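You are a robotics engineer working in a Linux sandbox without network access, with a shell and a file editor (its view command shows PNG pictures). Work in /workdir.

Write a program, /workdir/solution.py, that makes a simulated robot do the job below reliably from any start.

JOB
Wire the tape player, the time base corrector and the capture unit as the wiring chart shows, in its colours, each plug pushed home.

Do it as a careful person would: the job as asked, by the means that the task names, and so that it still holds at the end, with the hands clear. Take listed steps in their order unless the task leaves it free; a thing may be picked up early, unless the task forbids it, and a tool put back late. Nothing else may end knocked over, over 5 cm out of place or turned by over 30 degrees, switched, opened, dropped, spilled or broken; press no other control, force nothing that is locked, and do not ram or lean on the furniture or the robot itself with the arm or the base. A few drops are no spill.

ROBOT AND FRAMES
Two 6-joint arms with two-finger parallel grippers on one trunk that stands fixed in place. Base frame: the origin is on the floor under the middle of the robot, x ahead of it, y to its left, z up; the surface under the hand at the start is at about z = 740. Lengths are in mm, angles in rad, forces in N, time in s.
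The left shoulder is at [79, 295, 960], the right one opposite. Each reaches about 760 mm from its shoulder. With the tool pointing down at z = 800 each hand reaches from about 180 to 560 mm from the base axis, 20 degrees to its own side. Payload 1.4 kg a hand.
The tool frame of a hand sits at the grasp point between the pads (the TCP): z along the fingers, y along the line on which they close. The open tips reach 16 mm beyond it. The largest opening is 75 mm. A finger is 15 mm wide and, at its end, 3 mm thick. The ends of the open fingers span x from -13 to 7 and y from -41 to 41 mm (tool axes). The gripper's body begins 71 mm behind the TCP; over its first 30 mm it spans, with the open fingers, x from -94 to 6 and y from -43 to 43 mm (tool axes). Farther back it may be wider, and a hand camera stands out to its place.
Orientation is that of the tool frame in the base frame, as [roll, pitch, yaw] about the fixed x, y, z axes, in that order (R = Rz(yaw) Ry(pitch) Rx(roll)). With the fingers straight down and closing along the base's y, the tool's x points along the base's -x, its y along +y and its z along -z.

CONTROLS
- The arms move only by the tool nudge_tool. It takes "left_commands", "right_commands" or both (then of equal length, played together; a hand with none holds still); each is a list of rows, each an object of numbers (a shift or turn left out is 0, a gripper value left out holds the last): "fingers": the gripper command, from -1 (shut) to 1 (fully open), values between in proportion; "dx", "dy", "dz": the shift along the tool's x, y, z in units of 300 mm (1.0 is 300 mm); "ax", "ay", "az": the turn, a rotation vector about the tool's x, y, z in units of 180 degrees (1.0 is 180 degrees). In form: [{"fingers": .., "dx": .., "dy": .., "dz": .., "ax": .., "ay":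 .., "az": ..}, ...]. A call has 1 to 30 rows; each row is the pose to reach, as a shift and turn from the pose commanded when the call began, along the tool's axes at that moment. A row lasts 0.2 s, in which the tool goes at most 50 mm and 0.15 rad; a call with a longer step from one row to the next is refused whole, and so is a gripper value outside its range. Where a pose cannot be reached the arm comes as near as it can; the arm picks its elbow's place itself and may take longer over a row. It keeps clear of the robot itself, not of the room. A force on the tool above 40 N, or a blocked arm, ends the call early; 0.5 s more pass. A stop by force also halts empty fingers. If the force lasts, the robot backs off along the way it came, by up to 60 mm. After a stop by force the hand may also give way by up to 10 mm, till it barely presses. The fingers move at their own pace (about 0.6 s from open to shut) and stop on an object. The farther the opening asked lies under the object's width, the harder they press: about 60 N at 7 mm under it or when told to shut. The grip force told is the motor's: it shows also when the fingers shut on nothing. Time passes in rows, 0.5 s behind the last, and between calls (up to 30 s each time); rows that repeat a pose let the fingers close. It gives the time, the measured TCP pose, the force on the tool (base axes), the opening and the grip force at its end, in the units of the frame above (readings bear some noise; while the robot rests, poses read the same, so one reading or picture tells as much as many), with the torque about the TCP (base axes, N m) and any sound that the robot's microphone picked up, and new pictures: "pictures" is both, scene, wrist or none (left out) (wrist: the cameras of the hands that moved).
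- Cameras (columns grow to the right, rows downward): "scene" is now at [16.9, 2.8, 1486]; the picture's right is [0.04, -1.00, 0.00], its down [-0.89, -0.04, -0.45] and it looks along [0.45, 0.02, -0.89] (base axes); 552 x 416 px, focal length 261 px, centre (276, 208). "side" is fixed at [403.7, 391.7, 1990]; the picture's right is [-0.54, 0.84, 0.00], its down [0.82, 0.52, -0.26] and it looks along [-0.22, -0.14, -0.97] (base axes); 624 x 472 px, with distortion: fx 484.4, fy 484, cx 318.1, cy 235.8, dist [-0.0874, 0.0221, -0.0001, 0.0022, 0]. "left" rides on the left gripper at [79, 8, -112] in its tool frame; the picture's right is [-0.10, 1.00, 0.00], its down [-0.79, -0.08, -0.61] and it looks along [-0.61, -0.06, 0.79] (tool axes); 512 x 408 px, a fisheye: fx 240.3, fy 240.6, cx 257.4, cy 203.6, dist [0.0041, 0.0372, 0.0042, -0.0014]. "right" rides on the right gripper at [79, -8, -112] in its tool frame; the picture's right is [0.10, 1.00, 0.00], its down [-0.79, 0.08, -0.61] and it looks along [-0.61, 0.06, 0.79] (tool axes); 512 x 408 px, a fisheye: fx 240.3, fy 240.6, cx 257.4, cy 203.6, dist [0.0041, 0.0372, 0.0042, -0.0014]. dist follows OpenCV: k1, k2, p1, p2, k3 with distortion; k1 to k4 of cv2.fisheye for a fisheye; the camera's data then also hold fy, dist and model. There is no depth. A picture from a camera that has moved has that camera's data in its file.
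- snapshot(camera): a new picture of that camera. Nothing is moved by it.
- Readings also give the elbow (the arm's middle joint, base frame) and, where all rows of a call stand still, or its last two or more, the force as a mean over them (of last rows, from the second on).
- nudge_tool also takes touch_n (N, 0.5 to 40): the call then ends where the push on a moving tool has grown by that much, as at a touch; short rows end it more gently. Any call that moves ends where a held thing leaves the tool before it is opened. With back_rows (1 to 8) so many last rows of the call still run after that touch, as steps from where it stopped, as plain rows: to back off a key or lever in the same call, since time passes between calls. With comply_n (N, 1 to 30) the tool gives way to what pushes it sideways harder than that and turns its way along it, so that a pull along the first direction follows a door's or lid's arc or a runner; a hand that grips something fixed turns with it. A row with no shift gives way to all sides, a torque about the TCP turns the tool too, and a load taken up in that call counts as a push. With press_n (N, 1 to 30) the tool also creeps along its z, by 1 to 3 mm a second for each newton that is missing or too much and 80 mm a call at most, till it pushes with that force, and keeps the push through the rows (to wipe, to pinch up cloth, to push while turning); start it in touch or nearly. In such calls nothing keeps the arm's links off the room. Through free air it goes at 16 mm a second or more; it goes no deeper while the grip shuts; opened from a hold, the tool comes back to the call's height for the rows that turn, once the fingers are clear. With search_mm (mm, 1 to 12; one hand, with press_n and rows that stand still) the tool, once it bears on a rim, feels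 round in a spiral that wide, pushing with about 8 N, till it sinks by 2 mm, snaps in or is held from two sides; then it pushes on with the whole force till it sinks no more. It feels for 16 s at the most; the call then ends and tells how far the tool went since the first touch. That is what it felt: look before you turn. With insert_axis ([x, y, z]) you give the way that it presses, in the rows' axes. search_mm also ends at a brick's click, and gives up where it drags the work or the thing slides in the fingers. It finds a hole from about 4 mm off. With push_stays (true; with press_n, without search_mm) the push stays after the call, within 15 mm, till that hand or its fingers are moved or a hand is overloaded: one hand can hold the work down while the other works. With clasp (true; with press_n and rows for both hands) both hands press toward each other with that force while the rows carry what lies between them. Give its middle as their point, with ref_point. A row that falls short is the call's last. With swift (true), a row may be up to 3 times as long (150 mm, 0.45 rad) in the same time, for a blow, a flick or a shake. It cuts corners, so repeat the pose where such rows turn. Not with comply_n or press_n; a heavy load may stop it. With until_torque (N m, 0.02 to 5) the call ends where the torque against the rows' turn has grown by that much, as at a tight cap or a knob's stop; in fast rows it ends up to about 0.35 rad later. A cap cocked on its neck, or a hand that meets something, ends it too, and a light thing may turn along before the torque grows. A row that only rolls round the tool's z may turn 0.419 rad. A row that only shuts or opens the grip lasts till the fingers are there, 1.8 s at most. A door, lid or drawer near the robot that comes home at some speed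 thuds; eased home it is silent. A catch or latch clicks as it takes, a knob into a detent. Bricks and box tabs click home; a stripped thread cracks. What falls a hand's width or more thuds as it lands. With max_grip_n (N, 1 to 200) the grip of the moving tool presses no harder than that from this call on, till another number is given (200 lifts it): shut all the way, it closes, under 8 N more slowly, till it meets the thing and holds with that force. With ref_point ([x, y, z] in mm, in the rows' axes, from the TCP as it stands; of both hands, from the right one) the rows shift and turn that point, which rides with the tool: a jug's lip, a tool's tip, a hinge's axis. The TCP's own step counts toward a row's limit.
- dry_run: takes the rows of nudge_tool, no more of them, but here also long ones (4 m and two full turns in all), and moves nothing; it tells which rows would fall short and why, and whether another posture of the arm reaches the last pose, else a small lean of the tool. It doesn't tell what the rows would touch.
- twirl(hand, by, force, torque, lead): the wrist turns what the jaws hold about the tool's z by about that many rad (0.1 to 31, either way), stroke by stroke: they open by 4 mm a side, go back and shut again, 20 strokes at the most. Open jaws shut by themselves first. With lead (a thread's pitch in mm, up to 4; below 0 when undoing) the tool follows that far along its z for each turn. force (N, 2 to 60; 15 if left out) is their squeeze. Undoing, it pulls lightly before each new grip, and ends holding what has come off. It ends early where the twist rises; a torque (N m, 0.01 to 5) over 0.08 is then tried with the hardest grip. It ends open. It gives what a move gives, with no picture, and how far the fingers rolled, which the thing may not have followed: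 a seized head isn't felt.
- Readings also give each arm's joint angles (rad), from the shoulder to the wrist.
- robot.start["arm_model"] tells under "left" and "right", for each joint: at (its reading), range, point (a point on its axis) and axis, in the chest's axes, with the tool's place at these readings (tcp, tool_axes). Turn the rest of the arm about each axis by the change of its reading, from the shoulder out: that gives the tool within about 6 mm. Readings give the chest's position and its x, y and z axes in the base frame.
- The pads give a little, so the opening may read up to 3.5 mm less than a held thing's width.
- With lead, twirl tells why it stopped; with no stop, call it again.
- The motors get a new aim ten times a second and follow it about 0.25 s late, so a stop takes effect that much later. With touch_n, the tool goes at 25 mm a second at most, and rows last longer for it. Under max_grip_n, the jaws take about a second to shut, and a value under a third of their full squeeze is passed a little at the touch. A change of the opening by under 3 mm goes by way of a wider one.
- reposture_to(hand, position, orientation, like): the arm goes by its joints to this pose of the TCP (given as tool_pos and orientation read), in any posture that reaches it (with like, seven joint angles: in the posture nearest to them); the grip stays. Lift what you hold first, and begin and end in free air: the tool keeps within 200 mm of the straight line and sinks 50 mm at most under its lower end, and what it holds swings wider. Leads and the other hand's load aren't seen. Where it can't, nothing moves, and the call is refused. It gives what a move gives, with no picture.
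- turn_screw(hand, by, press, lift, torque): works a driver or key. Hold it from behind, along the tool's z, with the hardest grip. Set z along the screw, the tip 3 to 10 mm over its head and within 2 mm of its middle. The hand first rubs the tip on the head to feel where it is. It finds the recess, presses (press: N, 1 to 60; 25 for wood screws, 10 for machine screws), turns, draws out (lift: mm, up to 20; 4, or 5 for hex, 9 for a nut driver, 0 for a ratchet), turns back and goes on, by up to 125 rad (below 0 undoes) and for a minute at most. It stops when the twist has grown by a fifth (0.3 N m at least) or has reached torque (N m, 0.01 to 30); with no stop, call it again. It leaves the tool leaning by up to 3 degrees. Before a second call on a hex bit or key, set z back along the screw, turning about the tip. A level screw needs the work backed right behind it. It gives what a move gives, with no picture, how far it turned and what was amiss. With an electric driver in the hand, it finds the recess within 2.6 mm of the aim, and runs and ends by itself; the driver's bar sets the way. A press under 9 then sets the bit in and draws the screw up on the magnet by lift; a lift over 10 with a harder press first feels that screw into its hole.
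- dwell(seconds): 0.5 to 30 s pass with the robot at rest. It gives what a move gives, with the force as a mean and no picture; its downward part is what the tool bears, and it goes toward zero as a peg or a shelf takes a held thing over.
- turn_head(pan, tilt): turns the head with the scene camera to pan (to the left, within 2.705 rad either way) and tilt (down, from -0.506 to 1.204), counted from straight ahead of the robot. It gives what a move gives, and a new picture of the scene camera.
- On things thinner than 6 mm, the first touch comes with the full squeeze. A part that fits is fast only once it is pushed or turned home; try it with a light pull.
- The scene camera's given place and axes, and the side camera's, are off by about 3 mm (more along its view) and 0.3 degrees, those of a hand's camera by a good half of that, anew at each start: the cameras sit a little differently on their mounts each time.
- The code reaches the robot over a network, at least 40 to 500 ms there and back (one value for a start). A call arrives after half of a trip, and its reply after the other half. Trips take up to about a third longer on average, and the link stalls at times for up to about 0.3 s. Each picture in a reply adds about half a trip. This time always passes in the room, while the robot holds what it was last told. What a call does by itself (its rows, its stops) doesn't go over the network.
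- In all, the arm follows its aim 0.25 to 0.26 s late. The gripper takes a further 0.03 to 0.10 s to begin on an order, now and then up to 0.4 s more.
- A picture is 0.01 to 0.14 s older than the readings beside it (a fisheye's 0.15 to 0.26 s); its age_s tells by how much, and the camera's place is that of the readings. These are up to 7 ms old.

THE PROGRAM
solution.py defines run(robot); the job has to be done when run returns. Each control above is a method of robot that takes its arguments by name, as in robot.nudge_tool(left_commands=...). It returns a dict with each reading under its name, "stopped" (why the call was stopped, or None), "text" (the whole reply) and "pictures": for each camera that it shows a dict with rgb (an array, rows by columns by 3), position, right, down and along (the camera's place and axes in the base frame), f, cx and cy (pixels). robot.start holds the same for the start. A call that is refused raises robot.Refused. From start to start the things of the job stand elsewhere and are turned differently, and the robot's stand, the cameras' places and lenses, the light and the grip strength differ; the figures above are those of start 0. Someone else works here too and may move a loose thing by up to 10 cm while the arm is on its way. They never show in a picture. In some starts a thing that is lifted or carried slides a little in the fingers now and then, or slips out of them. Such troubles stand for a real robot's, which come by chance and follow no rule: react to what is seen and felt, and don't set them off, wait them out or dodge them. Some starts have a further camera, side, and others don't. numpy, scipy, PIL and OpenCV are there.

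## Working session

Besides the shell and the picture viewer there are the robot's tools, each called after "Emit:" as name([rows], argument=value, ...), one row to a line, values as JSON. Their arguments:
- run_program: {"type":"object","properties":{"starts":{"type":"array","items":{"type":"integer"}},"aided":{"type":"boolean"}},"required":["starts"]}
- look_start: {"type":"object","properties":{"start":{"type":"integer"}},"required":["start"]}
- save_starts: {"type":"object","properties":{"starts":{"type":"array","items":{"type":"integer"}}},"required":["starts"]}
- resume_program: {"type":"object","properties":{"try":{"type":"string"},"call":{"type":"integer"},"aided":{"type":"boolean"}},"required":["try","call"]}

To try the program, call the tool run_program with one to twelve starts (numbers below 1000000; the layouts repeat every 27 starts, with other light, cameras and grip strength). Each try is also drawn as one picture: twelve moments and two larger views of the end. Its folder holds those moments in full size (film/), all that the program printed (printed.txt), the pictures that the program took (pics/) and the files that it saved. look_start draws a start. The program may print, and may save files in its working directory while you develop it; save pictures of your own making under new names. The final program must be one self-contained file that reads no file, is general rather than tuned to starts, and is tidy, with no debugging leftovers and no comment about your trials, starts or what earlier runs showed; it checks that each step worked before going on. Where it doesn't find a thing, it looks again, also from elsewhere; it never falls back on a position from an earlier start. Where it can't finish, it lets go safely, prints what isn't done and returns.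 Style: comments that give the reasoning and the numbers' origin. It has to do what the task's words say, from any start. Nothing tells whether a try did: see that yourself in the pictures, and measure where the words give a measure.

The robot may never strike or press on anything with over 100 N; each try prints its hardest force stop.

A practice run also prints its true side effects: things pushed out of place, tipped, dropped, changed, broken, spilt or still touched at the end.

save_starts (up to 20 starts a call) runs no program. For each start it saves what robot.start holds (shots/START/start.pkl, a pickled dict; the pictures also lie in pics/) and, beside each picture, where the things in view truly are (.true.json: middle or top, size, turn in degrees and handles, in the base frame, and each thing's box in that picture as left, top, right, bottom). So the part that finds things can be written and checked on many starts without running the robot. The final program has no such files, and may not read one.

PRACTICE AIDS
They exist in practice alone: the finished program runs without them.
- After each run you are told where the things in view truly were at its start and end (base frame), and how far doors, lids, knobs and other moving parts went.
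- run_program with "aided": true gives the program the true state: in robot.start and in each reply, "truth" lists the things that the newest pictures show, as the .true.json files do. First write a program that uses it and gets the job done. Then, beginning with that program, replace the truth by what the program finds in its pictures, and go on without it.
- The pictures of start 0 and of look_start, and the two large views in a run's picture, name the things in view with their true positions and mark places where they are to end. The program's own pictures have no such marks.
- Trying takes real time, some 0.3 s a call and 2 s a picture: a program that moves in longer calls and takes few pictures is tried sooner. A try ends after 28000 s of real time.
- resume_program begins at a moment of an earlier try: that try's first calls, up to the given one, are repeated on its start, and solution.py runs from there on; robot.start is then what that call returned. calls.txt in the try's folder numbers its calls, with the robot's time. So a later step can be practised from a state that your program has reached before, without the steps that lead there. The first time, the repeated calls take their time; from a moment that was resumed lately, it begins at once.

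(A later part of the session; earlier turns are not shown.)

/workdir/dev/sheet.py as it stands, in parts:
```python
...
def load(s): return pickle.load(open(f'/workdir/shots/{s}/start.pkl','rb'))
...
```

View /workdir/dev/v/fp.png

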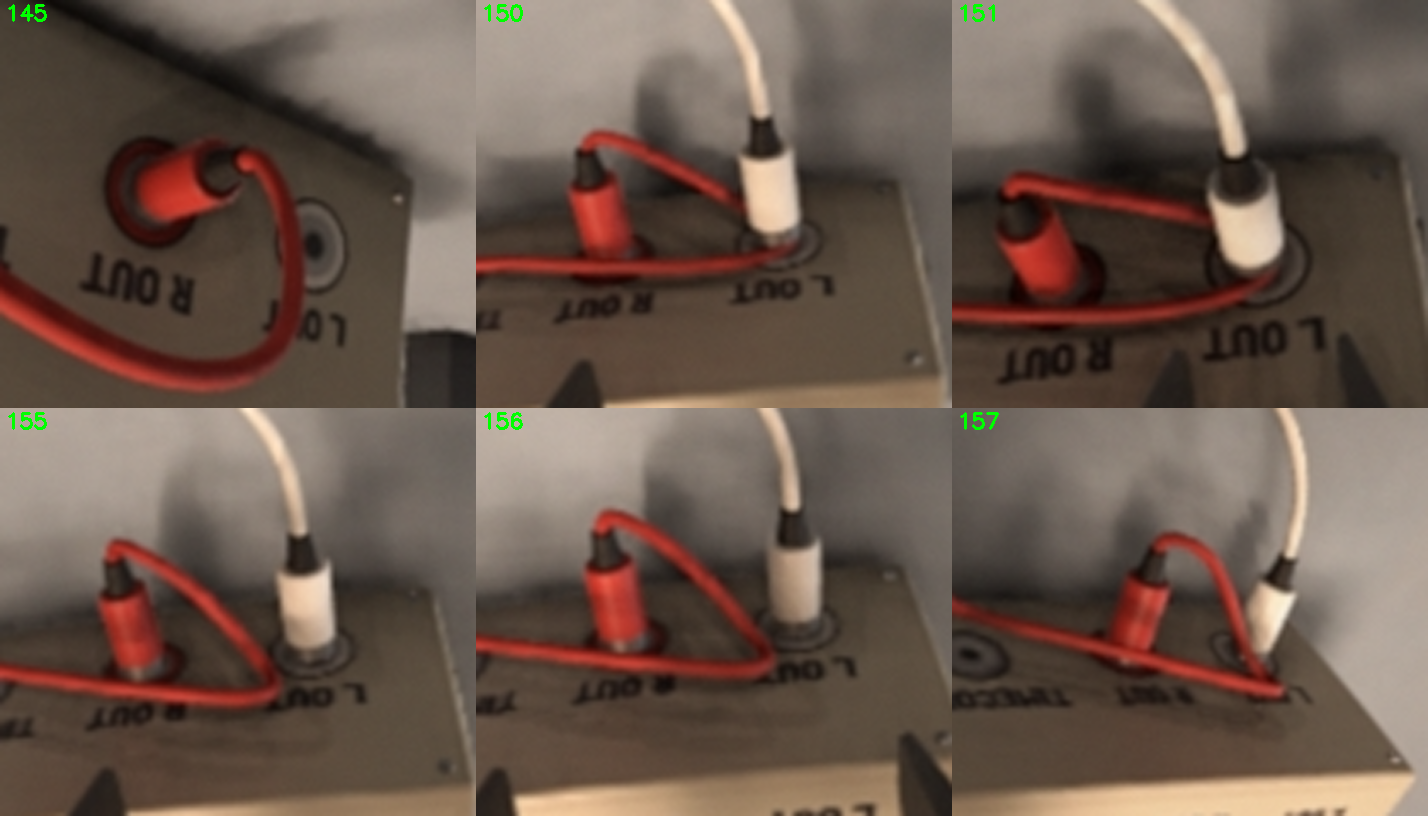

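```bash
cd /workdir/dev; python - <<'E'
import glob,re,numpy as np
v=[]
for r in sorted(glob.glob('/workdir/runs/0*/notes.txt')):
    if not re.search('/0(19|20|28)_',r): continue
    last={}
    for l in open(r):
        m=re.search(r'INSPECT (\d) (\d+) ring (\w+) score (\S+) (\S+) (\S+) V',l)
        if m and m.group(6)!='None': last[int(m.group(1))]=float(m.group(6))
    v+=[(x,s,r.split('/')[3]) for s,x in last.items()]
a=np.array([x[0] for x in v]); print(len(a),a.mean().round(2),a.std().round(2),np.percentile(a,[50,90,95,99]).round(2)); print(sorted(v)[-12:])
for s in range(9):
    b=np.array([x[0] for x in v if x[1]==s]); 
    if len(b): print(s,b.mean().round(2),b.std().round(2),b.max())
E
./t.sh 020_start36; cat fs.py | head -30
```

```text
288 -1.45 0.45 [-1.51 -0.94 -0.59  0.03]
[(-0.46, 5, '019_start38'), (-0.43, 5, '019_start44'), (-0.36, 6, '019_start38'), (-0.29, 3, '019_start32'), (-0.25, 6, '019_start35'), (-0.2, 5, '019_start32'), (-0.16, 7, '019_start46'), (-0.06, 5, '020_start36'), (0.02, 7, '020_start27'), (0.11, 4, '019_start46'), (0.23, 3, '020_start36'), (0.65, 5, '020_start33')]
0 -1.7 0.35 -0.83
1 -1.8 0.24 -0.88
3 -1.27 0.41 0.23
4 -1.66 0.42 0.11
5 -0.97 0.43 0.65
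6 -1.48 0.43 -0.25
7 -1.18 0.33 0.02
8 -1.52 0.25 -0.59
020_start36  |5y^ ok |3y ok
[96] 4y s679,71 h-125 q0.90 R^ (12,15,0)@12>379,-3,h65 |4y ok
[166] 6y s537,95 h-104 q0.92 R (180,15,0)@12>379,-102,h-65
[194] 6y s482,152 h-105 q0.93 L x-6 home
[270] 1r s486,71 h-88 q0.87 R^ (20,35,10)@12>381,198,h65 |1r ok |8r ok
[399] 7w s23,23 h110 q0.86 L^ (0,-8,-18)@12>380,24,h-65 gone
[407] 7w s23,22 h102 q0.83 L^ (-20,35,-18)@44>405,-152,h-65 gone
[415] 7w s37,203 h148 q0.94 L^ (-25,-8,0)@12>381,124,h-0
[447] 7w s249,143 h3 q0.93 R x-27 partly PUSHED 7 10.32 home
[521] 0w s164,157 h58 q0.83 L x-1 x-1 home
# fs.py RUN.. : top-down survey pictures of final-build runs (nominal camera pose)
from u import *
import sys,re,sol
rows=pickle.load(open('rows27.pkl','rb')); ims=[];lab=[]
for r in sys.argv[1:]:
    X,Y,_=rows[int(re.search(r'start(\d+)',r).group(1))%27]
    fs=sorted((f for f in glob.glob(f'/workdir/runs/{r}/pics/*.png') if '/000_' not in f),key=lambda f:int(os.path.basename(f).split('_')[0]))
    ts=[l.split()[:2] for l in open(f'/workdir/runs/{r}/calls.txt') if 'snapshot' in l]
    for k,f in enumerate(fs):
        p=json.load(open(f[:-4]+'.json')); p=p.get('camera',p)
        if k<2 or p['position'][2]<995 or abs(p['right'][0])>.25: continue
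        p['rgb']=cv2.imread(f)[:,:,::-1].copy(); p['position']=np.array(p['position'])
        ims.append(rect(p,[X,Y+270,742],[0,-1,0],[-1,0,0],(-160,760),(-60,300),2.6)); lab.append(f'{r[9:]} #{k+1} {ts[k][1]}s')
sheet(ims,'fp.png',5,lab)
```

```bash
cd /workdir/dev; python - <<'E'
import glob,json,cv2,numpy as np
rows=[]
for r in ('020_start36','022_start1008','029_start90','034_start117'):
    fs=sorted((f for f in glob.glob(f'/workdir/runs/{r}/pics/*.png') if '/000_' not in f and 'scene' not in f),key=lambda f:int(f.split('/')[-1].split('_')[0]))
    sel=[]
    for k,f in enumerate(fs):
        j=json.load(open(f[:-4]+'.json'))
        if j['position'][2]>985 and j['along'][2]<-0.7 and j['position'][1]>150: sel.append(k)
    sel=sel[:2]+sel[2:][:12]; print(r,len(fs),sel)
    sel=[sel[i] for i in np.linspace(0,len(sel)-1,min(len(sel),10)).astype(int)]
    ims=[]
    for k in sel:
        im=cv2.imread(fs[k])[:230,20:-20]; im=cv2.resize(im,None,fx=.72,fy=.72,interpolation=cv2.INTER_AREA); cv2.putText(im,f'{r[9:]} {k+1}',(5,14),0,0.45,(0,255,0),1); ims.append(im)
    while len(ims)<10: ims.append(ims[0]*0)
    rows+=[np.hstack(ims[:5]),np.hstack(ims[5:])]
cv2.imwrite('v/fp.png',np.vstack(rows))
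E
```

```text
020_start36 96 [2, 9, 42, 46, 60, 63, 66, 81]
022_start1008 97 [2, 9, 49, 53, 57, 74, 86]
029_start90 115 [2, 9, 36, 40, 54, 66, 69, 76]
034_start117 207 [2, 11, 47, 57, 63, 76, 97, 109, 112, 113, 117, 137, 144, 156]
```

View /workdir/dev/v/fp.png

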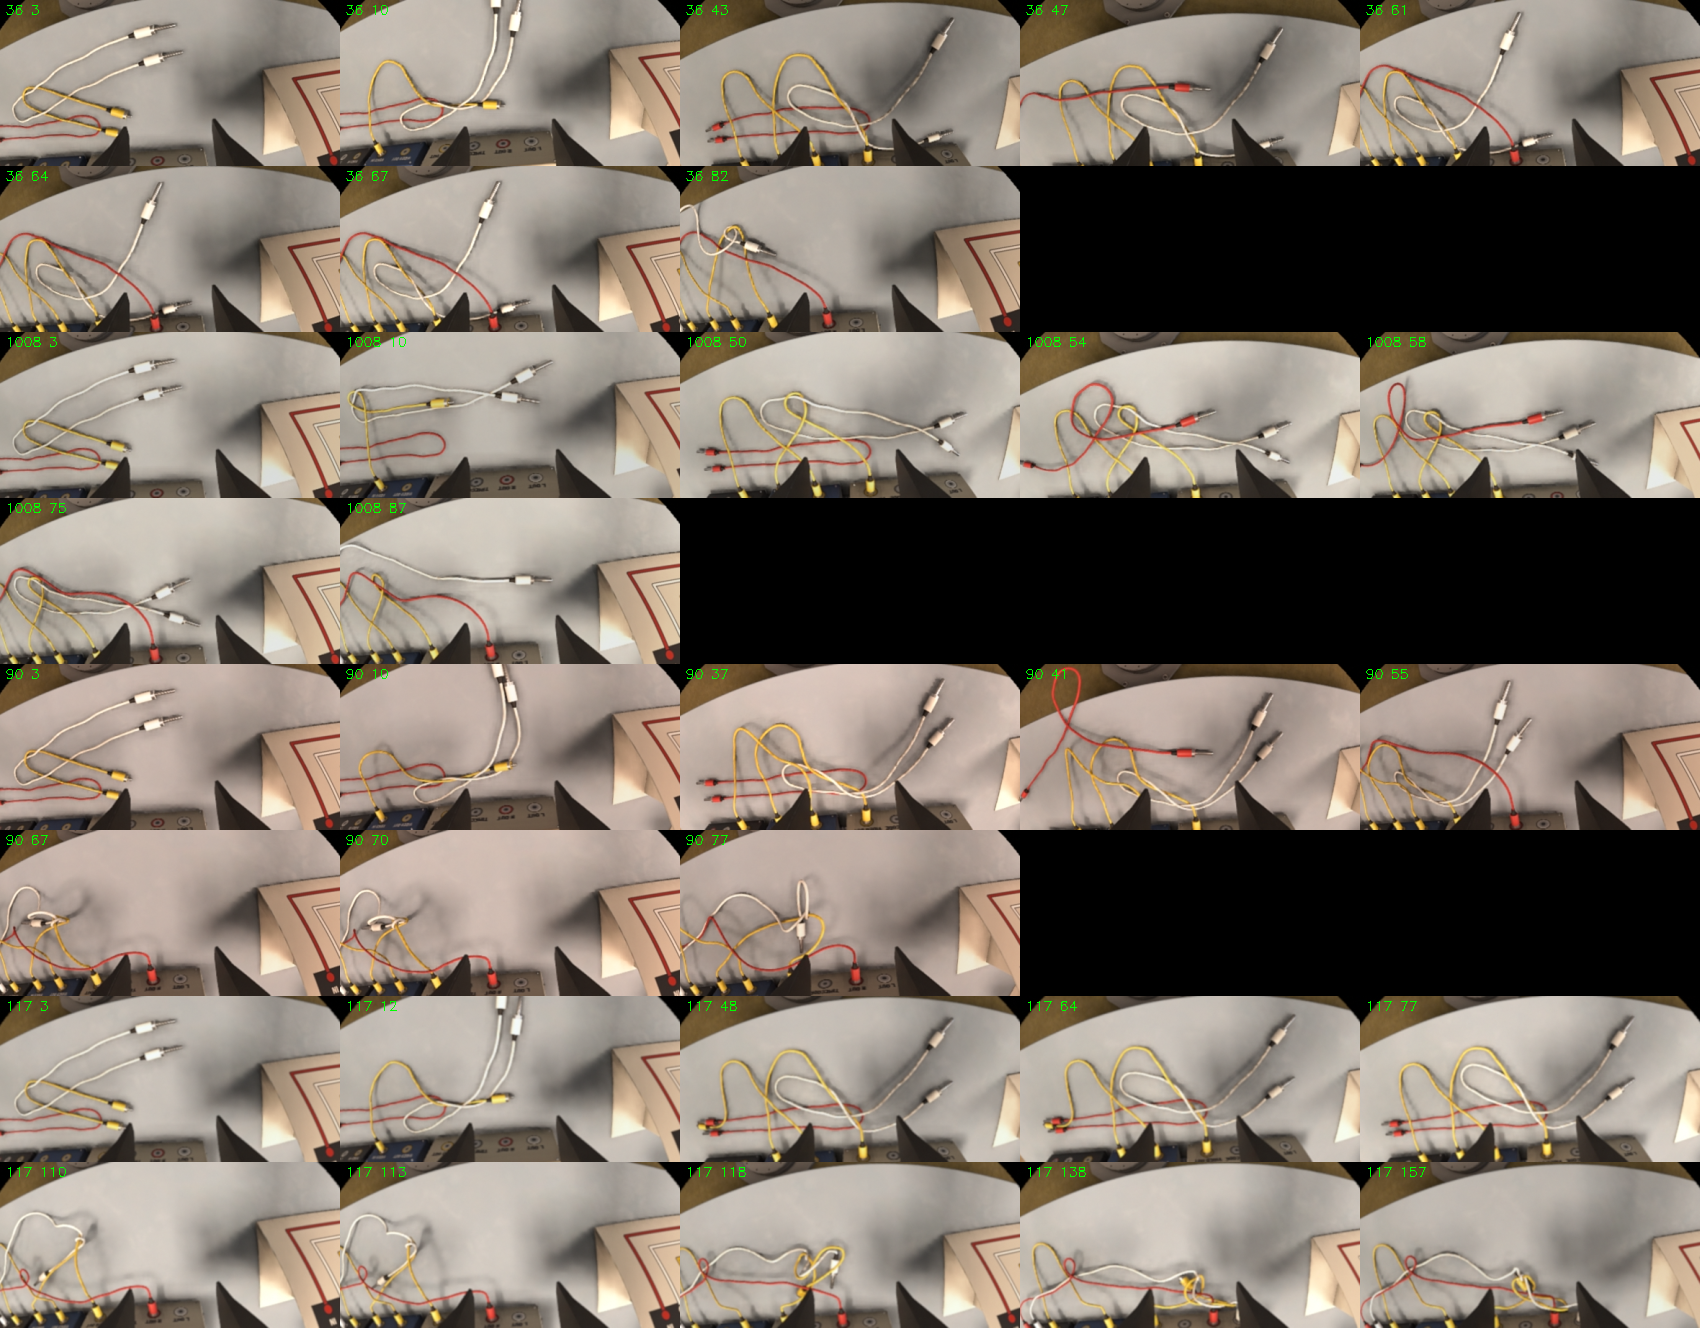

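```bash
cd /workdir; cmp dev/final034.py solution.py && echo same
```

```text
same
```

Emit:
run_program(starts=[162,165,168,170,172,173,174,175,176,177,180,183])

```text
start 162: the program ran to its end; ended at 882 s after 424 calls; force stops 0; side effects: none; picture: runs/035_start162/film.png
truly, at the start (base frame, mm): white lead middle [275.0, 184.0, 744.0]; white plug middle [213.0, 368.0, 747.0], turned 13.0 degrees; white plug middle [255.0, 374.0, 747.0], turned 14.0 degrees; red lead middle [344.0, 38.0, 743.0]; red plug middle [286.0, -145.0, 747.0], turned -12.0 degrees; red plug middle [327.0, -155.0, 747.0], turned 162.0 degrees; yellow lead middle [315.0, 137.0, 743.0]; yellow plug middle [303.0, 267.0, 747.0], turned -2.0 degrees; yellow plug middle [340.0, 249.0, 747.0], turned -166.0 degrees; yellow lead middle [296.0, -243.0, 743.0]; yellow plug middle [312.0, -365.0, 747.0], turned 28.0 degrees; yellow plug middle [352.0, -353.0, 747.0], turned -171.0 degrees
truly, at the end (base frame, mm): white lead middle [292.0, 63.0, 754.0]; white plug middle [431.0, 320.0, 776.0], turned -93.0 degrees; white plug middle [431.0, -170.0, 776.0], turned -88.0 degrees; red lead middle [298.0, 26.0, 754.0]; red plug middle [431.0, -221.0, 776.0], turned 67.0 degrees; red plug middle [431.0, 270.0, 776.0], turned -91.0 degrees; yellow lead middle [307.0, 75.0, 755.0]; yellow plug middle [421.0, 158.0, 776.0], turned -91.0 degrees; yellow plug middle [421.0, -11.0, 776.0], turned 81.0 degrees; yellow lead middle [307.0, -15.0, 756.0]; yellow plug middle [421.0, -107.0, 776.0], turned -93.0 degrees; yellow plug middle [421.0, 61.0, 776.0], turned -124.0 degrees; wiring chart middle [330.0, 689.0, 873.0], turned -77.0 degrees
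All four leads are plugged home.

start 165: the program ran to its end; ended at 858 s after 409 calls; force stops 0; side effects: none; picture: runs/035_start165/film.png
truly, at the start (base frame, mm): white lead middle [296.0, 28.0, 743.0]; white plug middle [252.0, 217.0, 747.0], turned 176.0 degrees; white plug middle [292.0, 220.0, 747.0], turned 173.0 degrees; red lead middle [345.0, -286.0, 742.0]; red plug middle [446.0, -451.0, 747.0], turned 53.0 degrees; red plug middle [479.0, -425.0, 747.0], turned -176.0 degrees; yellow lead middle [348.0, 103.0, 744.0]; yellow plug middle [386.0, 220.0, 747.0], turned -28.0 degrees; yellow plug middle [423.0, 201.0, 747.0], turned -29.0 degrees; yellow lead middle [312.0, -278.0, 743.0]; yellow plug middle [318.0, -401.0, 747.0], turned 20.0 degrees; yellow plug middle [358.0, -392.0, 747.0], turned -174.0 degrees
truly, at the end (base frame, mm): white lead middle [351.0, -25.0, 760.0]; white plug middle [481.0, 220.0, 776.0], turned 90.0 degrees; white plug middle [481.0, -270.0, 776.0], turned 90.0 degrees; red lead middle [369.0, -81.0, 759.0]; red plug middle [480.0, 170.0, 776.0], turned -91.0 degrees; red plug middle [481.0, -321.0, 776.0], turned -90.0 degrees; yellow lead middle [358.0, -26.0, 754.0]; yellow plug middle [471.0, 58.0, 776.0], turned 90.0 degrees; yellow plug middle [471.0, -111.0, 776.0], turned -91.0 degrees; yellow lead middle [356.0, -121.0, 755.0]; yellow plug middle [470.0, -207.0, 776.0], turned -83.0 degrees; yellow plug middle [471.0, -39.0, 776.0], turned 116.0 degrees; wiring chart middle [374.0, 614.0, 873.0], turned -78.0 degrees
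All four leads are plugged home.

start 168: the program ran to its end; ended at 1024 s after 477 calls; force stops 0; side effects: none; picture: runs/035_start168/film.png
truly, at the start (base frame, mm): white lead middle [304.0, 80.0, 742.0]; white plug middle [304.0, 273.0, 747.0], turned 168.0 degrees; white plug middle [346.0, 269.0, 747.0], turned 169.0 degrees; red lead middle [406.0, 22.0, 743.0]; red plug middle [400.0, -170.0, 747.0], turned -57.0 degrees; red plug middle [442.0, -168.0, 747.0], turned 149.0 degrees; yellow lead middle [485.0, 116.0, 743.0]; yellow plug middle [444.0, 232.0, 747.0], turned 28.0 degrees; yellow plug middle [485.0, 239.0, 747.0], turned -179.0 degrees; yellow lead middle [397.0, -208.0, 743.0]; yellow plug middle [357.0, -325.0, 747.0], turned 6.0 degrees; yellow plug middle [398.0, -331.0, 747.0], turned 160.0 degrees
truly, at the end (base frame, mm): white lead middle [393.0, 74.0, 753.0]; white plug middle [531.0, 320.0, 776.0], turned -87.0 degrees; white plug middle [531.0, -170.0, 776.0], turned 88.0 degrees; red lead middle [411.0, 36.0, 756.0]; red plug middle [531.0, 270.0, 776.0], turned -90.0 degrees; red plug middle [531.0, -221.0, 776.0], turned -87.0 degrees; yellow lead middle [470.0, 91.0, 759.0]; yellow plug middle [521.0, -11.0, 776.0], turned 91.0 degrees; yellow plug middle [521.0, 158.0, 776.0], turned 90.0 degrees; yellow lead middle [407.0, -25.0, 754.0]; yellow plug middle [521.0, -107.0, 776.0], turned 96.0 degrees; yellow plug middle [521.0, 61.0, 776.0], turned -87.0 degrees; wiring chart middle [433.0, 684.0, 873.0], turned -78.0 degrees
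All four leads are plugged home.

start 170: the program ran to its end; ended at 1081 s after 504 calls; force stops 0; side effects: none; picture: runs/035_start170/film.png
truly, at the start (base frame, mm): white lead middle [289.0, 43.0, 742.0]; white plug middle [224.0, 225.0, 747.0], turned -175.0 degrees; white plug middle [265.0, 235.0, 747.0], turned -171.0 degrees; red lead middle [385.0, -260.0, 743.0]; red plug middle [386.0, -434.0, 747.0], turned -16.0 degrees; red plug middle [396.0, -453.0, 747.0], turned -27.0 degrees; yellow lead middle [375.0, 25.0, 743.0]; yellow plug middle [333.0, 140.0, 747.0], turned 28.0 degrees; yellow plug middle [374.0, 148.0, 747.0], turned -179.0 degrees; yellow lead middle [227.0, -363.0, 743.0]; yellow plug middle [271.0, -478.0, 747.0], turned 39.0 degrees; yellow plug middle [307.0, -457.0, 747.0], turned -156.0 degrees
truly, at the end (base frame, mm): white lead middle [293.0, -89.0, 758.0]; white plug middle [431.0, 170.0, 776.0], turned -94.0 degrees; white plug middle [431.0, -320.0, 776.0], turned -90.0 degrees; red lead middle [307.0, -121.0, 773.0]; red plug middle [431.0, -371.0, 776.0], turned -90.0 degrees; red plug middle [431.0, 120.0, 776.0], turned 90.0 degrees; yellow lead middle [308.0, -79.0, 754.0]; yellow plug middle [421.0, 8.0, 776.0], turned -92.0 degrees; yellow plug middle [421.0, -161.0, 776.0], turned -89.0 degrees; yellow lead middle [312.0, -179.0, 760.0]; yellow plug middle [421.0, -89.0, 776.0], turned 92.0 degrees; yellow plug middle [421.0, -257.0, 776.0], turned 86.0 degrees; wiring chart middle [327.0, 538.0, 873.0], turned -78.0 degrees
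All four leads are plugged home.

start 172: the program ran to its end; ended at 887 s after 423 calls; force stops 0; side effects: none; picture: runs/035_start172/film.png
truly, at the start (base frame, mm): white lead middle [275.0, 112.0, 742.0]; white plug middle [277.0, 306.0, 747.0], turned 166.0 degrees; white plug middle [319.0, 301.0, 747.0], turned 169.0 degrees; red lead middle [443.0, -74.0, 742.0]; red plug middle [411.0, -249.0, 747.0], turned -16.0 degrees; red plug middle [449.0, -267.0, 747.0], turned 152.0 degrees; yellow lead middle [367.0, 250.0, 743.0]; yellow plug middle [376.0, 373.0, 747.0], turned 11.0 degrees; yellow plug middle [417.0, 363.0, 747.0], turned 155.0 degrees; yellow lead middle [368.0, -163.0, 743.0]; yellow plug middle [322.0, -278.0, 747.0], turned -4.0 degrees; yellow plug middle [363.0, -287.0, 747.0], turned 161.0 degrees
truly, at the end (base frame, mm): white lead middle [347.0, 67.0, 754.0]; white plug middle [481.0, 320.0, 776.0], turned -87.0 degrees; white plug middle [481.0, -170.0, 776.0], turned -90.0 degrees; red lead middle [344.0, 26.0, 757.0]; red plug middle [481.0, 270.0, 776.0], turned 92.0 degrees; red plug middle [481.0, -221.0, 776.0], turned -90.0 degrees; yellow lead middle [357.0, 74.0, 756.0]; yellow plug middle [471.0, 158.0, 776.0], turned -78.0 degrees; yellow plug middle [471.0, -11.0, 776.0], turned 88.0 degrees; yellow lead middle [356.0, -20.0, 757.0]; yellow plug middle [471.0, -107.0, 776.0], turned 102.0 degrees; yellow plug middle [471.0, 61.0, 776.0], turned 92.0 degrees; wiring chart middle [383.0, 684.0, 873.0], turned -78.0 degrees
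All four leads are plugged home.

start 173: the program ran to its end; ended at 1090 s after 542 calls; force stops 0; side effects: none; picture: runs/035_start173/film.png
truly, at the start (base frame, mm): white lead middle [324.0, 93.0, 742.0]; white plug middle [270.0, 279.0, 747.0], turned -177.0 degrees; white plug middle [311.0, 286.0, 747.0], turned -175.0 degrees; red lead middle [454.0, -245.0, 742.0]; red plug middle [424.0, -435.0, 747.0], turned 136.0 degrees; red plug middle [465.0, -437.0, 747.0], turned 173.0 degrees; yellow lead middle [396.0, 131.0, 743.0]; yellow plug middle [354.0, 246.0, 747.0], turned 28.0 degrees; yellow plug middle [396.0, 253.0, 747.0], turned -179.0 degrees; yellow lead middle [271.0, -236.0, 743.0]; yellow plug middle [258.0, -358.0, 747.0], turned 11.0 degrees; yellow plug middle [299.0, -356.0, 747.0], turned 177.0 degrees
truly, at the end (base frame, mm): white lead middle [346.0, -39.0, 759.0]; white plug middle [481.0, 220.0, 776.0], turned -94.0 degrees; white plug middle [481.0, -270.0, 776.0], turned 90.0 degrees; red lead middle [426.0, -97.0, 782.0]; red plug middle [481.0, 170.0, 776.0], turned 90.0 degrees; red plug middle [481.0, -321.0, 776.0], turned -90.0 degrees; yellow lead middle [358.0, -24.0, 755.0]; yellow plug middle [471.0, 58.0, 776.0], turned -99.0 degrees; yellow plug middle [470.0, -111.0, 775.0], turned -82.0 degrees; yellow lead middle [359.0, -128.0, 765.0]; yellow plug middle [471.0, -39.0, 776.0], turned -83.0 degrees; yellow plug middle [471.0, -207.0, 776.0], turned 88.0 degrees; wiring chart middle [384.0, 584.0, 873.0], turned -78.0 degrees
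All four leads are plugged home.

start 174: the program ran to its end; ended at 1145 s after 503 calls; force stops 0; side effects: none; picture: runs/035_start174/film.png
truly, at the start (base frame, mm): white lead middle [253.0, 192.0, 744.0]; white plug middle [272.0, 386.0, 747.0], turned -11.0 degrees; white plug middle [312.0, 374.0, 747.0], turned -10.0 degrees; red lead middle [287.0, 11.0, 744.0]; red plug middle [377.0, -157.0, 747.0], turned 27.0 degrees; red plug middle [413.0, -135.0, 747.0], turned 33.0 degrees; yellow lead middle [370.0, 132.0, 744.0]; yellow plug middle [395.0, 250.0, 747.0], turned 156.0 degrees; yellow plug middle [437.0, 238.0, 747.0], turned 157.0 degrees; yellow lead middle [312.0, -26.0, 745.0]; yellow plug middle [264.0, -138.0, 747.0], turned 166.0 degrees; yellow plug middle [293.0, -146.0, 747.0], turned 169.0 degrees
truly, at the end (base frame, mm): white lead middle [344.0, 61.0, 753.0]; white plug middle [481.0, 320.0, 776.0], turned 83.0 degrees; white plug middle [481.0, -170.0, 776.0], turned -89.0 degrees; red lead middle [350.0, 25.0, 757.0]; red plug middle [481.0, 270.0, 776.0], turned 94.0 degrees; red plug middle [481.0, -221.0, 776.0], turned 86.0 degrees; yellow lead middle [360.0, 83.0, 765.0]; yellow plug middle [471.0, -11.0, 776.0], turned 88.0 degrees; yellow plug middle [471.0, 158.0, 776.0], turned 90.0 degrees; yellow lead middle [357.0, -21.0, 763.0]; yellow plug middle [471.0, 61.0, 776.0], turned 82.0 degrees; yellow plug middle [471.0, -107.0, 776.0], turned 90.0 degrees; wiring chart middle [382.0, 697.0, 873.0], turned -78.0 degrees
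All four leads are plugged home.

start 175: the program ran to its end; ended at 964 s after 443 calls; force stops 0; side effects: none; picture: runs/035_start175/film.png
truly, at the start (base frame, mm): white lead middle [292.0, 138.0, 742.0]; white plug middle [258.0, 328.0, 747.0], turned 176.0 degrees; white plug middle [300.0, 331.0, 747.0], turned 180.0 degrees; red lead middle [392.0, -18.0, 746.0]; red plug middle [419.0, -204.0, 747.0], turned 9.0 degrees; red plug middle [471.0, -195.0, 747.0], turned 19.0 degrees; yellow lead middle [444.0, 246.0, 743.0]; yellow plug middle [374.0, 347.0, 747.0], turned 42.0 degrees; yellow plug middle [413.0, 364.0, 747.0], turned -164.0 degrees; yellow lead middle [372.0, -100.0, 744.0]; yellow plug middle [291.0, -199.0, 747.0], turned 151.0 degrees; yellow plug middle [333.0, -213.0, 747.0], turned 147.0 degrees
truly, at the end (base frame, mm): white lead middle [344.0, 65.0, 751.0]; white plug middle [481.0, 320.0, 776.0], turned 92.0 degrees; white plug middle [481.0, -170.0, 776.0], turned -90.0 degrees; red lead middle [348.0, 29.0, 753.0]; red plug middle [481.0, -221.0, 776.0], turned -87.0 degrees; red plug middle [481.0, 270.0, 776.0], turned 90.0 degrees; yellow lead middle [357.0, 73.0, 757.0]; yellow plug middle [471.0, 158.0, 776.0], turned -98.0 degrees; yellow plug middle [471.0, -11.0, 776.0], turned 91.0 degrees; yellow lead middle [367.0, -21.0, 759.0]; yellow plug middle [471.0, 61.0, 776.0], turned 90.0 degrees; yellow plug middle [471.0, -107.0, 776.0], turned -83.0 degrees; wiring chart middle [384.0, 684.0, 873.0], turned -78.0 degrees
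All four leads are plugged home.

start 176: the program ran to its end; ended at 914 s after 403 calls; force stops 0; side effects: none; picture: runs/035_start176/film.png
truly, at the start (base frame, mm): white lead middle [372.0, 37.0, 742.0]; white plug middle [270.0, 201.0, 747.0], turned -166.0 degrees; white plug middle [308.0, 220.0, 747.0], turned -161.0 degrees; red lead middle [413.0, -202.0, 744.0]; red plug middle [397.0, -383.0, 747.0], turned -10.0 degrees; red plug middle [437.0, -395.0, 747.0], turned 163.0 degrees; yellow lead middle [459.0, 182.0, 743.0]; yellow plug middle [430.0, 301.0, 747.0], turned 21.0 degrees; yellow plug middle [472.0, 304.0, 747.0], turned 175.0 degrees; yellow lead middle [436.0, -346.0, 743.0]; yellow plug middle [393.0, -462.0, 747.0], turned -3.0 degrees; yellow plug middle [434.0, -470.0, 747.0], turned 163.0 degrees
truly, at the end (base frame, mm): white lead middle [357.0, -30.0, 759.0]; white plug middle [481.0, 220.0, 776.0], turned 93.0 degrees; white plug middle [481.0, -270.0, 776.0], turned 90.0 degrees; red lead middle [348.0, -68.0, 754.0]; red plug middle [481.0, 170.0, 776.0], turned -91.0 degrees; red plug middle [481.0, -321.0, 776.0], turned -85.0 degrees; yellow lead middle [366.0, -21.0, 758.0]; yellow plug middle [471.0, -111.0, 776.0], turned -93.0 degrees; yellow plug middle [471.0, 58.0, 776.0], turned -92.0 degrees; yellow lead middle [357.0, -123.0, 755.0]; yellow plug middle [471.0, -207.0, 776.0], turned -92.0 degrees; yellow plug middle [471.0, -39.0, 776.0], turned 124.0 degrees; wiring chart middle [383.0, 603.0, 873.0], turned -79.0 degrees
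All four leads are plugged home.

start 177: the program ran to its end; ended at 1066 s after 504 calls; force stops 0; side effects: none; picture: runs/035_start177/film.png
truly, at the start (base frame, mm): white lead middle [259.0, 124.0, 742.0]; white plug middle [275.0, 327.0, 747.0], turned -9.0 degrees; white plug middle [310.0, 293.0, 747.0], turned 6.0 degrees; red lead middle [429.0, -135.0, 742.0]; red plug middle [411.0, -303.0, 747.0], turned -24.0 degrees; red plug middle [447.0, -324.0, 747.0], turned 134.0 degrees; yellow lead middle [315.0, 121.0, 744.0]; yellow plug middle [294.0, 240.0, 747.0], turned 175.0 degrees; yellow plug middle [336.0, 243.0, 747.0], turned 180.0 degrees; yellow lead middle [298.0, -231.0, 743.0]; yellow plug middle [305.0, -354.0, 747.0], turned 21.0 degrees; yellow plug middle [346.0, -344.0, 747.0], turned -174.0 degrees
truly, at the end (base frame, mm): white lead middle [343.0, 17.0, 758.0]; white plug middle [481.0, 270.0, 776.0], turned 91.0 degrees; white plug middle [481.0, -220.0, 776.0], turned -90.0 degrees; red lead middle [348.0, -18.0, 760.0]; red plug middle [481.0, 220.0, 776.0], turned 82.0 degrees; red plug middle [481.0, -271.0, 776.0], turned -91.0 degrees; yellow lead middle [361.0, 31.0, 763.0]; yellow plug middle [471.0, -61.0, 776.0], turned 88.0 degrees; yellow plug middle [471.0, 107.0, 776.0], turned 91.0 degrees; yellow lead middle [356.0, -73.0, 759.0]; yellow plug middle [471.0, -157.0, 776.0], turned -91.0 degrees; yellow plug middle [471.0, 11.0, 776.0], turned -84.0 degrees; wiring chart middle [384.0, 634.0, 873.0], turned -78.0 degrees
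All four leads are plugged home.

start 180: the program ran to its end; ended at 1266 s after 589 calls; force stops 0; side effects: none; picture: runs/035_start180/film.png
truly, at the start (base frame, mm): white lead middle [278.0, 9.0, 743.0]; white plug middle [254.0, 202.0, 747.0], turned 179.0 degrees; white plug middle [297.0, 199.0, 747.0], turned -176.0 degrees; red lead middle [339.0, -136.0, 743.0]; red plug middle [365.0, -327.0, 747.0], turned 13.0 degrees; red plug middle [407.0, -317.0, 747.0], turned 15.0 degrees; yellow lead middle [384.0, 80.0, 743.0]; yellow plug middle [402.0, 202.0, 747.0], turned -1.0 degrees; yellow plug middle [442.0, 189.0, 747.0], turned 153.0 degrees; yellow lead middle [363.0, -404.0, 743.0]; yellow plug middle [366.0, -518.0, 747.0], turned -1.0 degrees; yellow plug middle [407.0, -522.0, 747.0], turned 172.0 degrees
truly, at the end (base frame, mm): white lead middle [345.0, -92.0, 757.0]; white plug middle [481.0, 170.0, 776.0], turned 85.0 degrees; white plug middle [481.0, -320.0, 776.0], turned 90.0 degrees; red lead middle [366.0, -122.0, 762.0]; red plug middle [481.0, -371.0, 776.0], turned -88.0 degrees; red plug middle [481.0, 120.0, 776.0], turned -89.0 degrees; yellow lead middle [358.0, -77.0, 754.0]; yellow plug middle [471.0, 8.0, 776.0], turned 79.0 degrees; yellow plug middle [471.0, -161.0, 776.0], turned -88.0 degrees; yellow lead middle [356.0, -168.0, 756.0]; yellow plug middle [470.0, -257.0, 776.0], turned -89.0 degrees; yellow plug middle [471.0, -89.0, 776.0], turned -117.0 degrees; wiring chart middle [385.0, 513.0, 873.0], turned -79.0 degrees
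All four leads are plugged home.

start 183: the program ran to its end; ended at 826 s after 396 calls; force stops 0; side effects: none; picture: runs/035_start183/film.png
truly, at the start (base frame, mm): white lead middle [369.0, 49.0, 742.0]; white plug middle [310.0, 233.0, 747.0], turned -175.0 degrees; white plug middle [351.0, 241.0, 747.0], turned -173.0 degrees; red lead middle [320.0, -303.0, 742.0]; red plug middle [420.0, -461.0, 747.0], turned -142.0 degrees; red plug middle [460.0, -444.0, 747.0], turned -142.0 degrees; yellow lead middle [444.0, 79.0, 743.0]; yellow plug middle [446.0, 202.0, 747.0], turned 14.0 degrees; yellow plug middle [487.0, 194.0, 747.0], turned 159.0 degrees; yellow lead middle [278.0, -330.0, 740.0]; yellow plug middle [309.0, -453.0, 747.0], turned -162.0 degrees; yellow plug middle [325.0, -436.0, 747.0], turned -167.0 degrees
truly, at the end (base frame, mm): white lead middle [400.0, -78.0, 753.0]; white plug middle [531.0, 170.0, 776.0], turned 68.0 degrees; white plug middle [531.0, -320.0, 776.0], turned -90.0 degrees; red lead middle [399.0, -124.0, 753.0]; red plug middle [531.0, -371.0, 776.0], turned -92.0 degrees; red plug middle [531.0, 120.0, 776.0], turned -90.0 degrees; yellow lead middle [408.0, -76.0, 755.0]; yellow plug middle [521.0, 8.0, 776.0], turned -107.0 degrees; yellow plug middle [521.0, -161.0, 776.0], turned -88.0 degrees; yellow lead middle [423.0, -178.0, 761.0]; yellow plug middle [521.0, -89.0, 776.0], turned -89.0 degrees; yellow plug middle [521.0, -257.0, 776.0], turned 87.0 degrees; wiring chart middle [434.0, 534.0, 873.0], turned -78.0 degrees
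All four leads are plugged home.
```

```bash
cd /workdir && cmp dev/final034.py solution.py && echo same && python3 -m py_compile solution.py && wc -l solution.py && grep -n -i -E "open\(|pickle|truth|np\.load|imread|imwrite|DEV|trial|start [0-9]+" solution.py | head -20
```

```text
same
1830 solution.py
336:    for x in (370, 410, 450, 495, 545, 600):  # trial distances, a tenth apart: the ring's size must fit
727:    trials = [pitched(*trial) for trial in product(np.radians(np.arange(-14, 23, 2)), (-2, -1, 0, 1, 2))]
728:    best = min(trials, key=lambda trial: np.linalg.norm(misfit(trial, patch, 1.0))) if patch else plug
```

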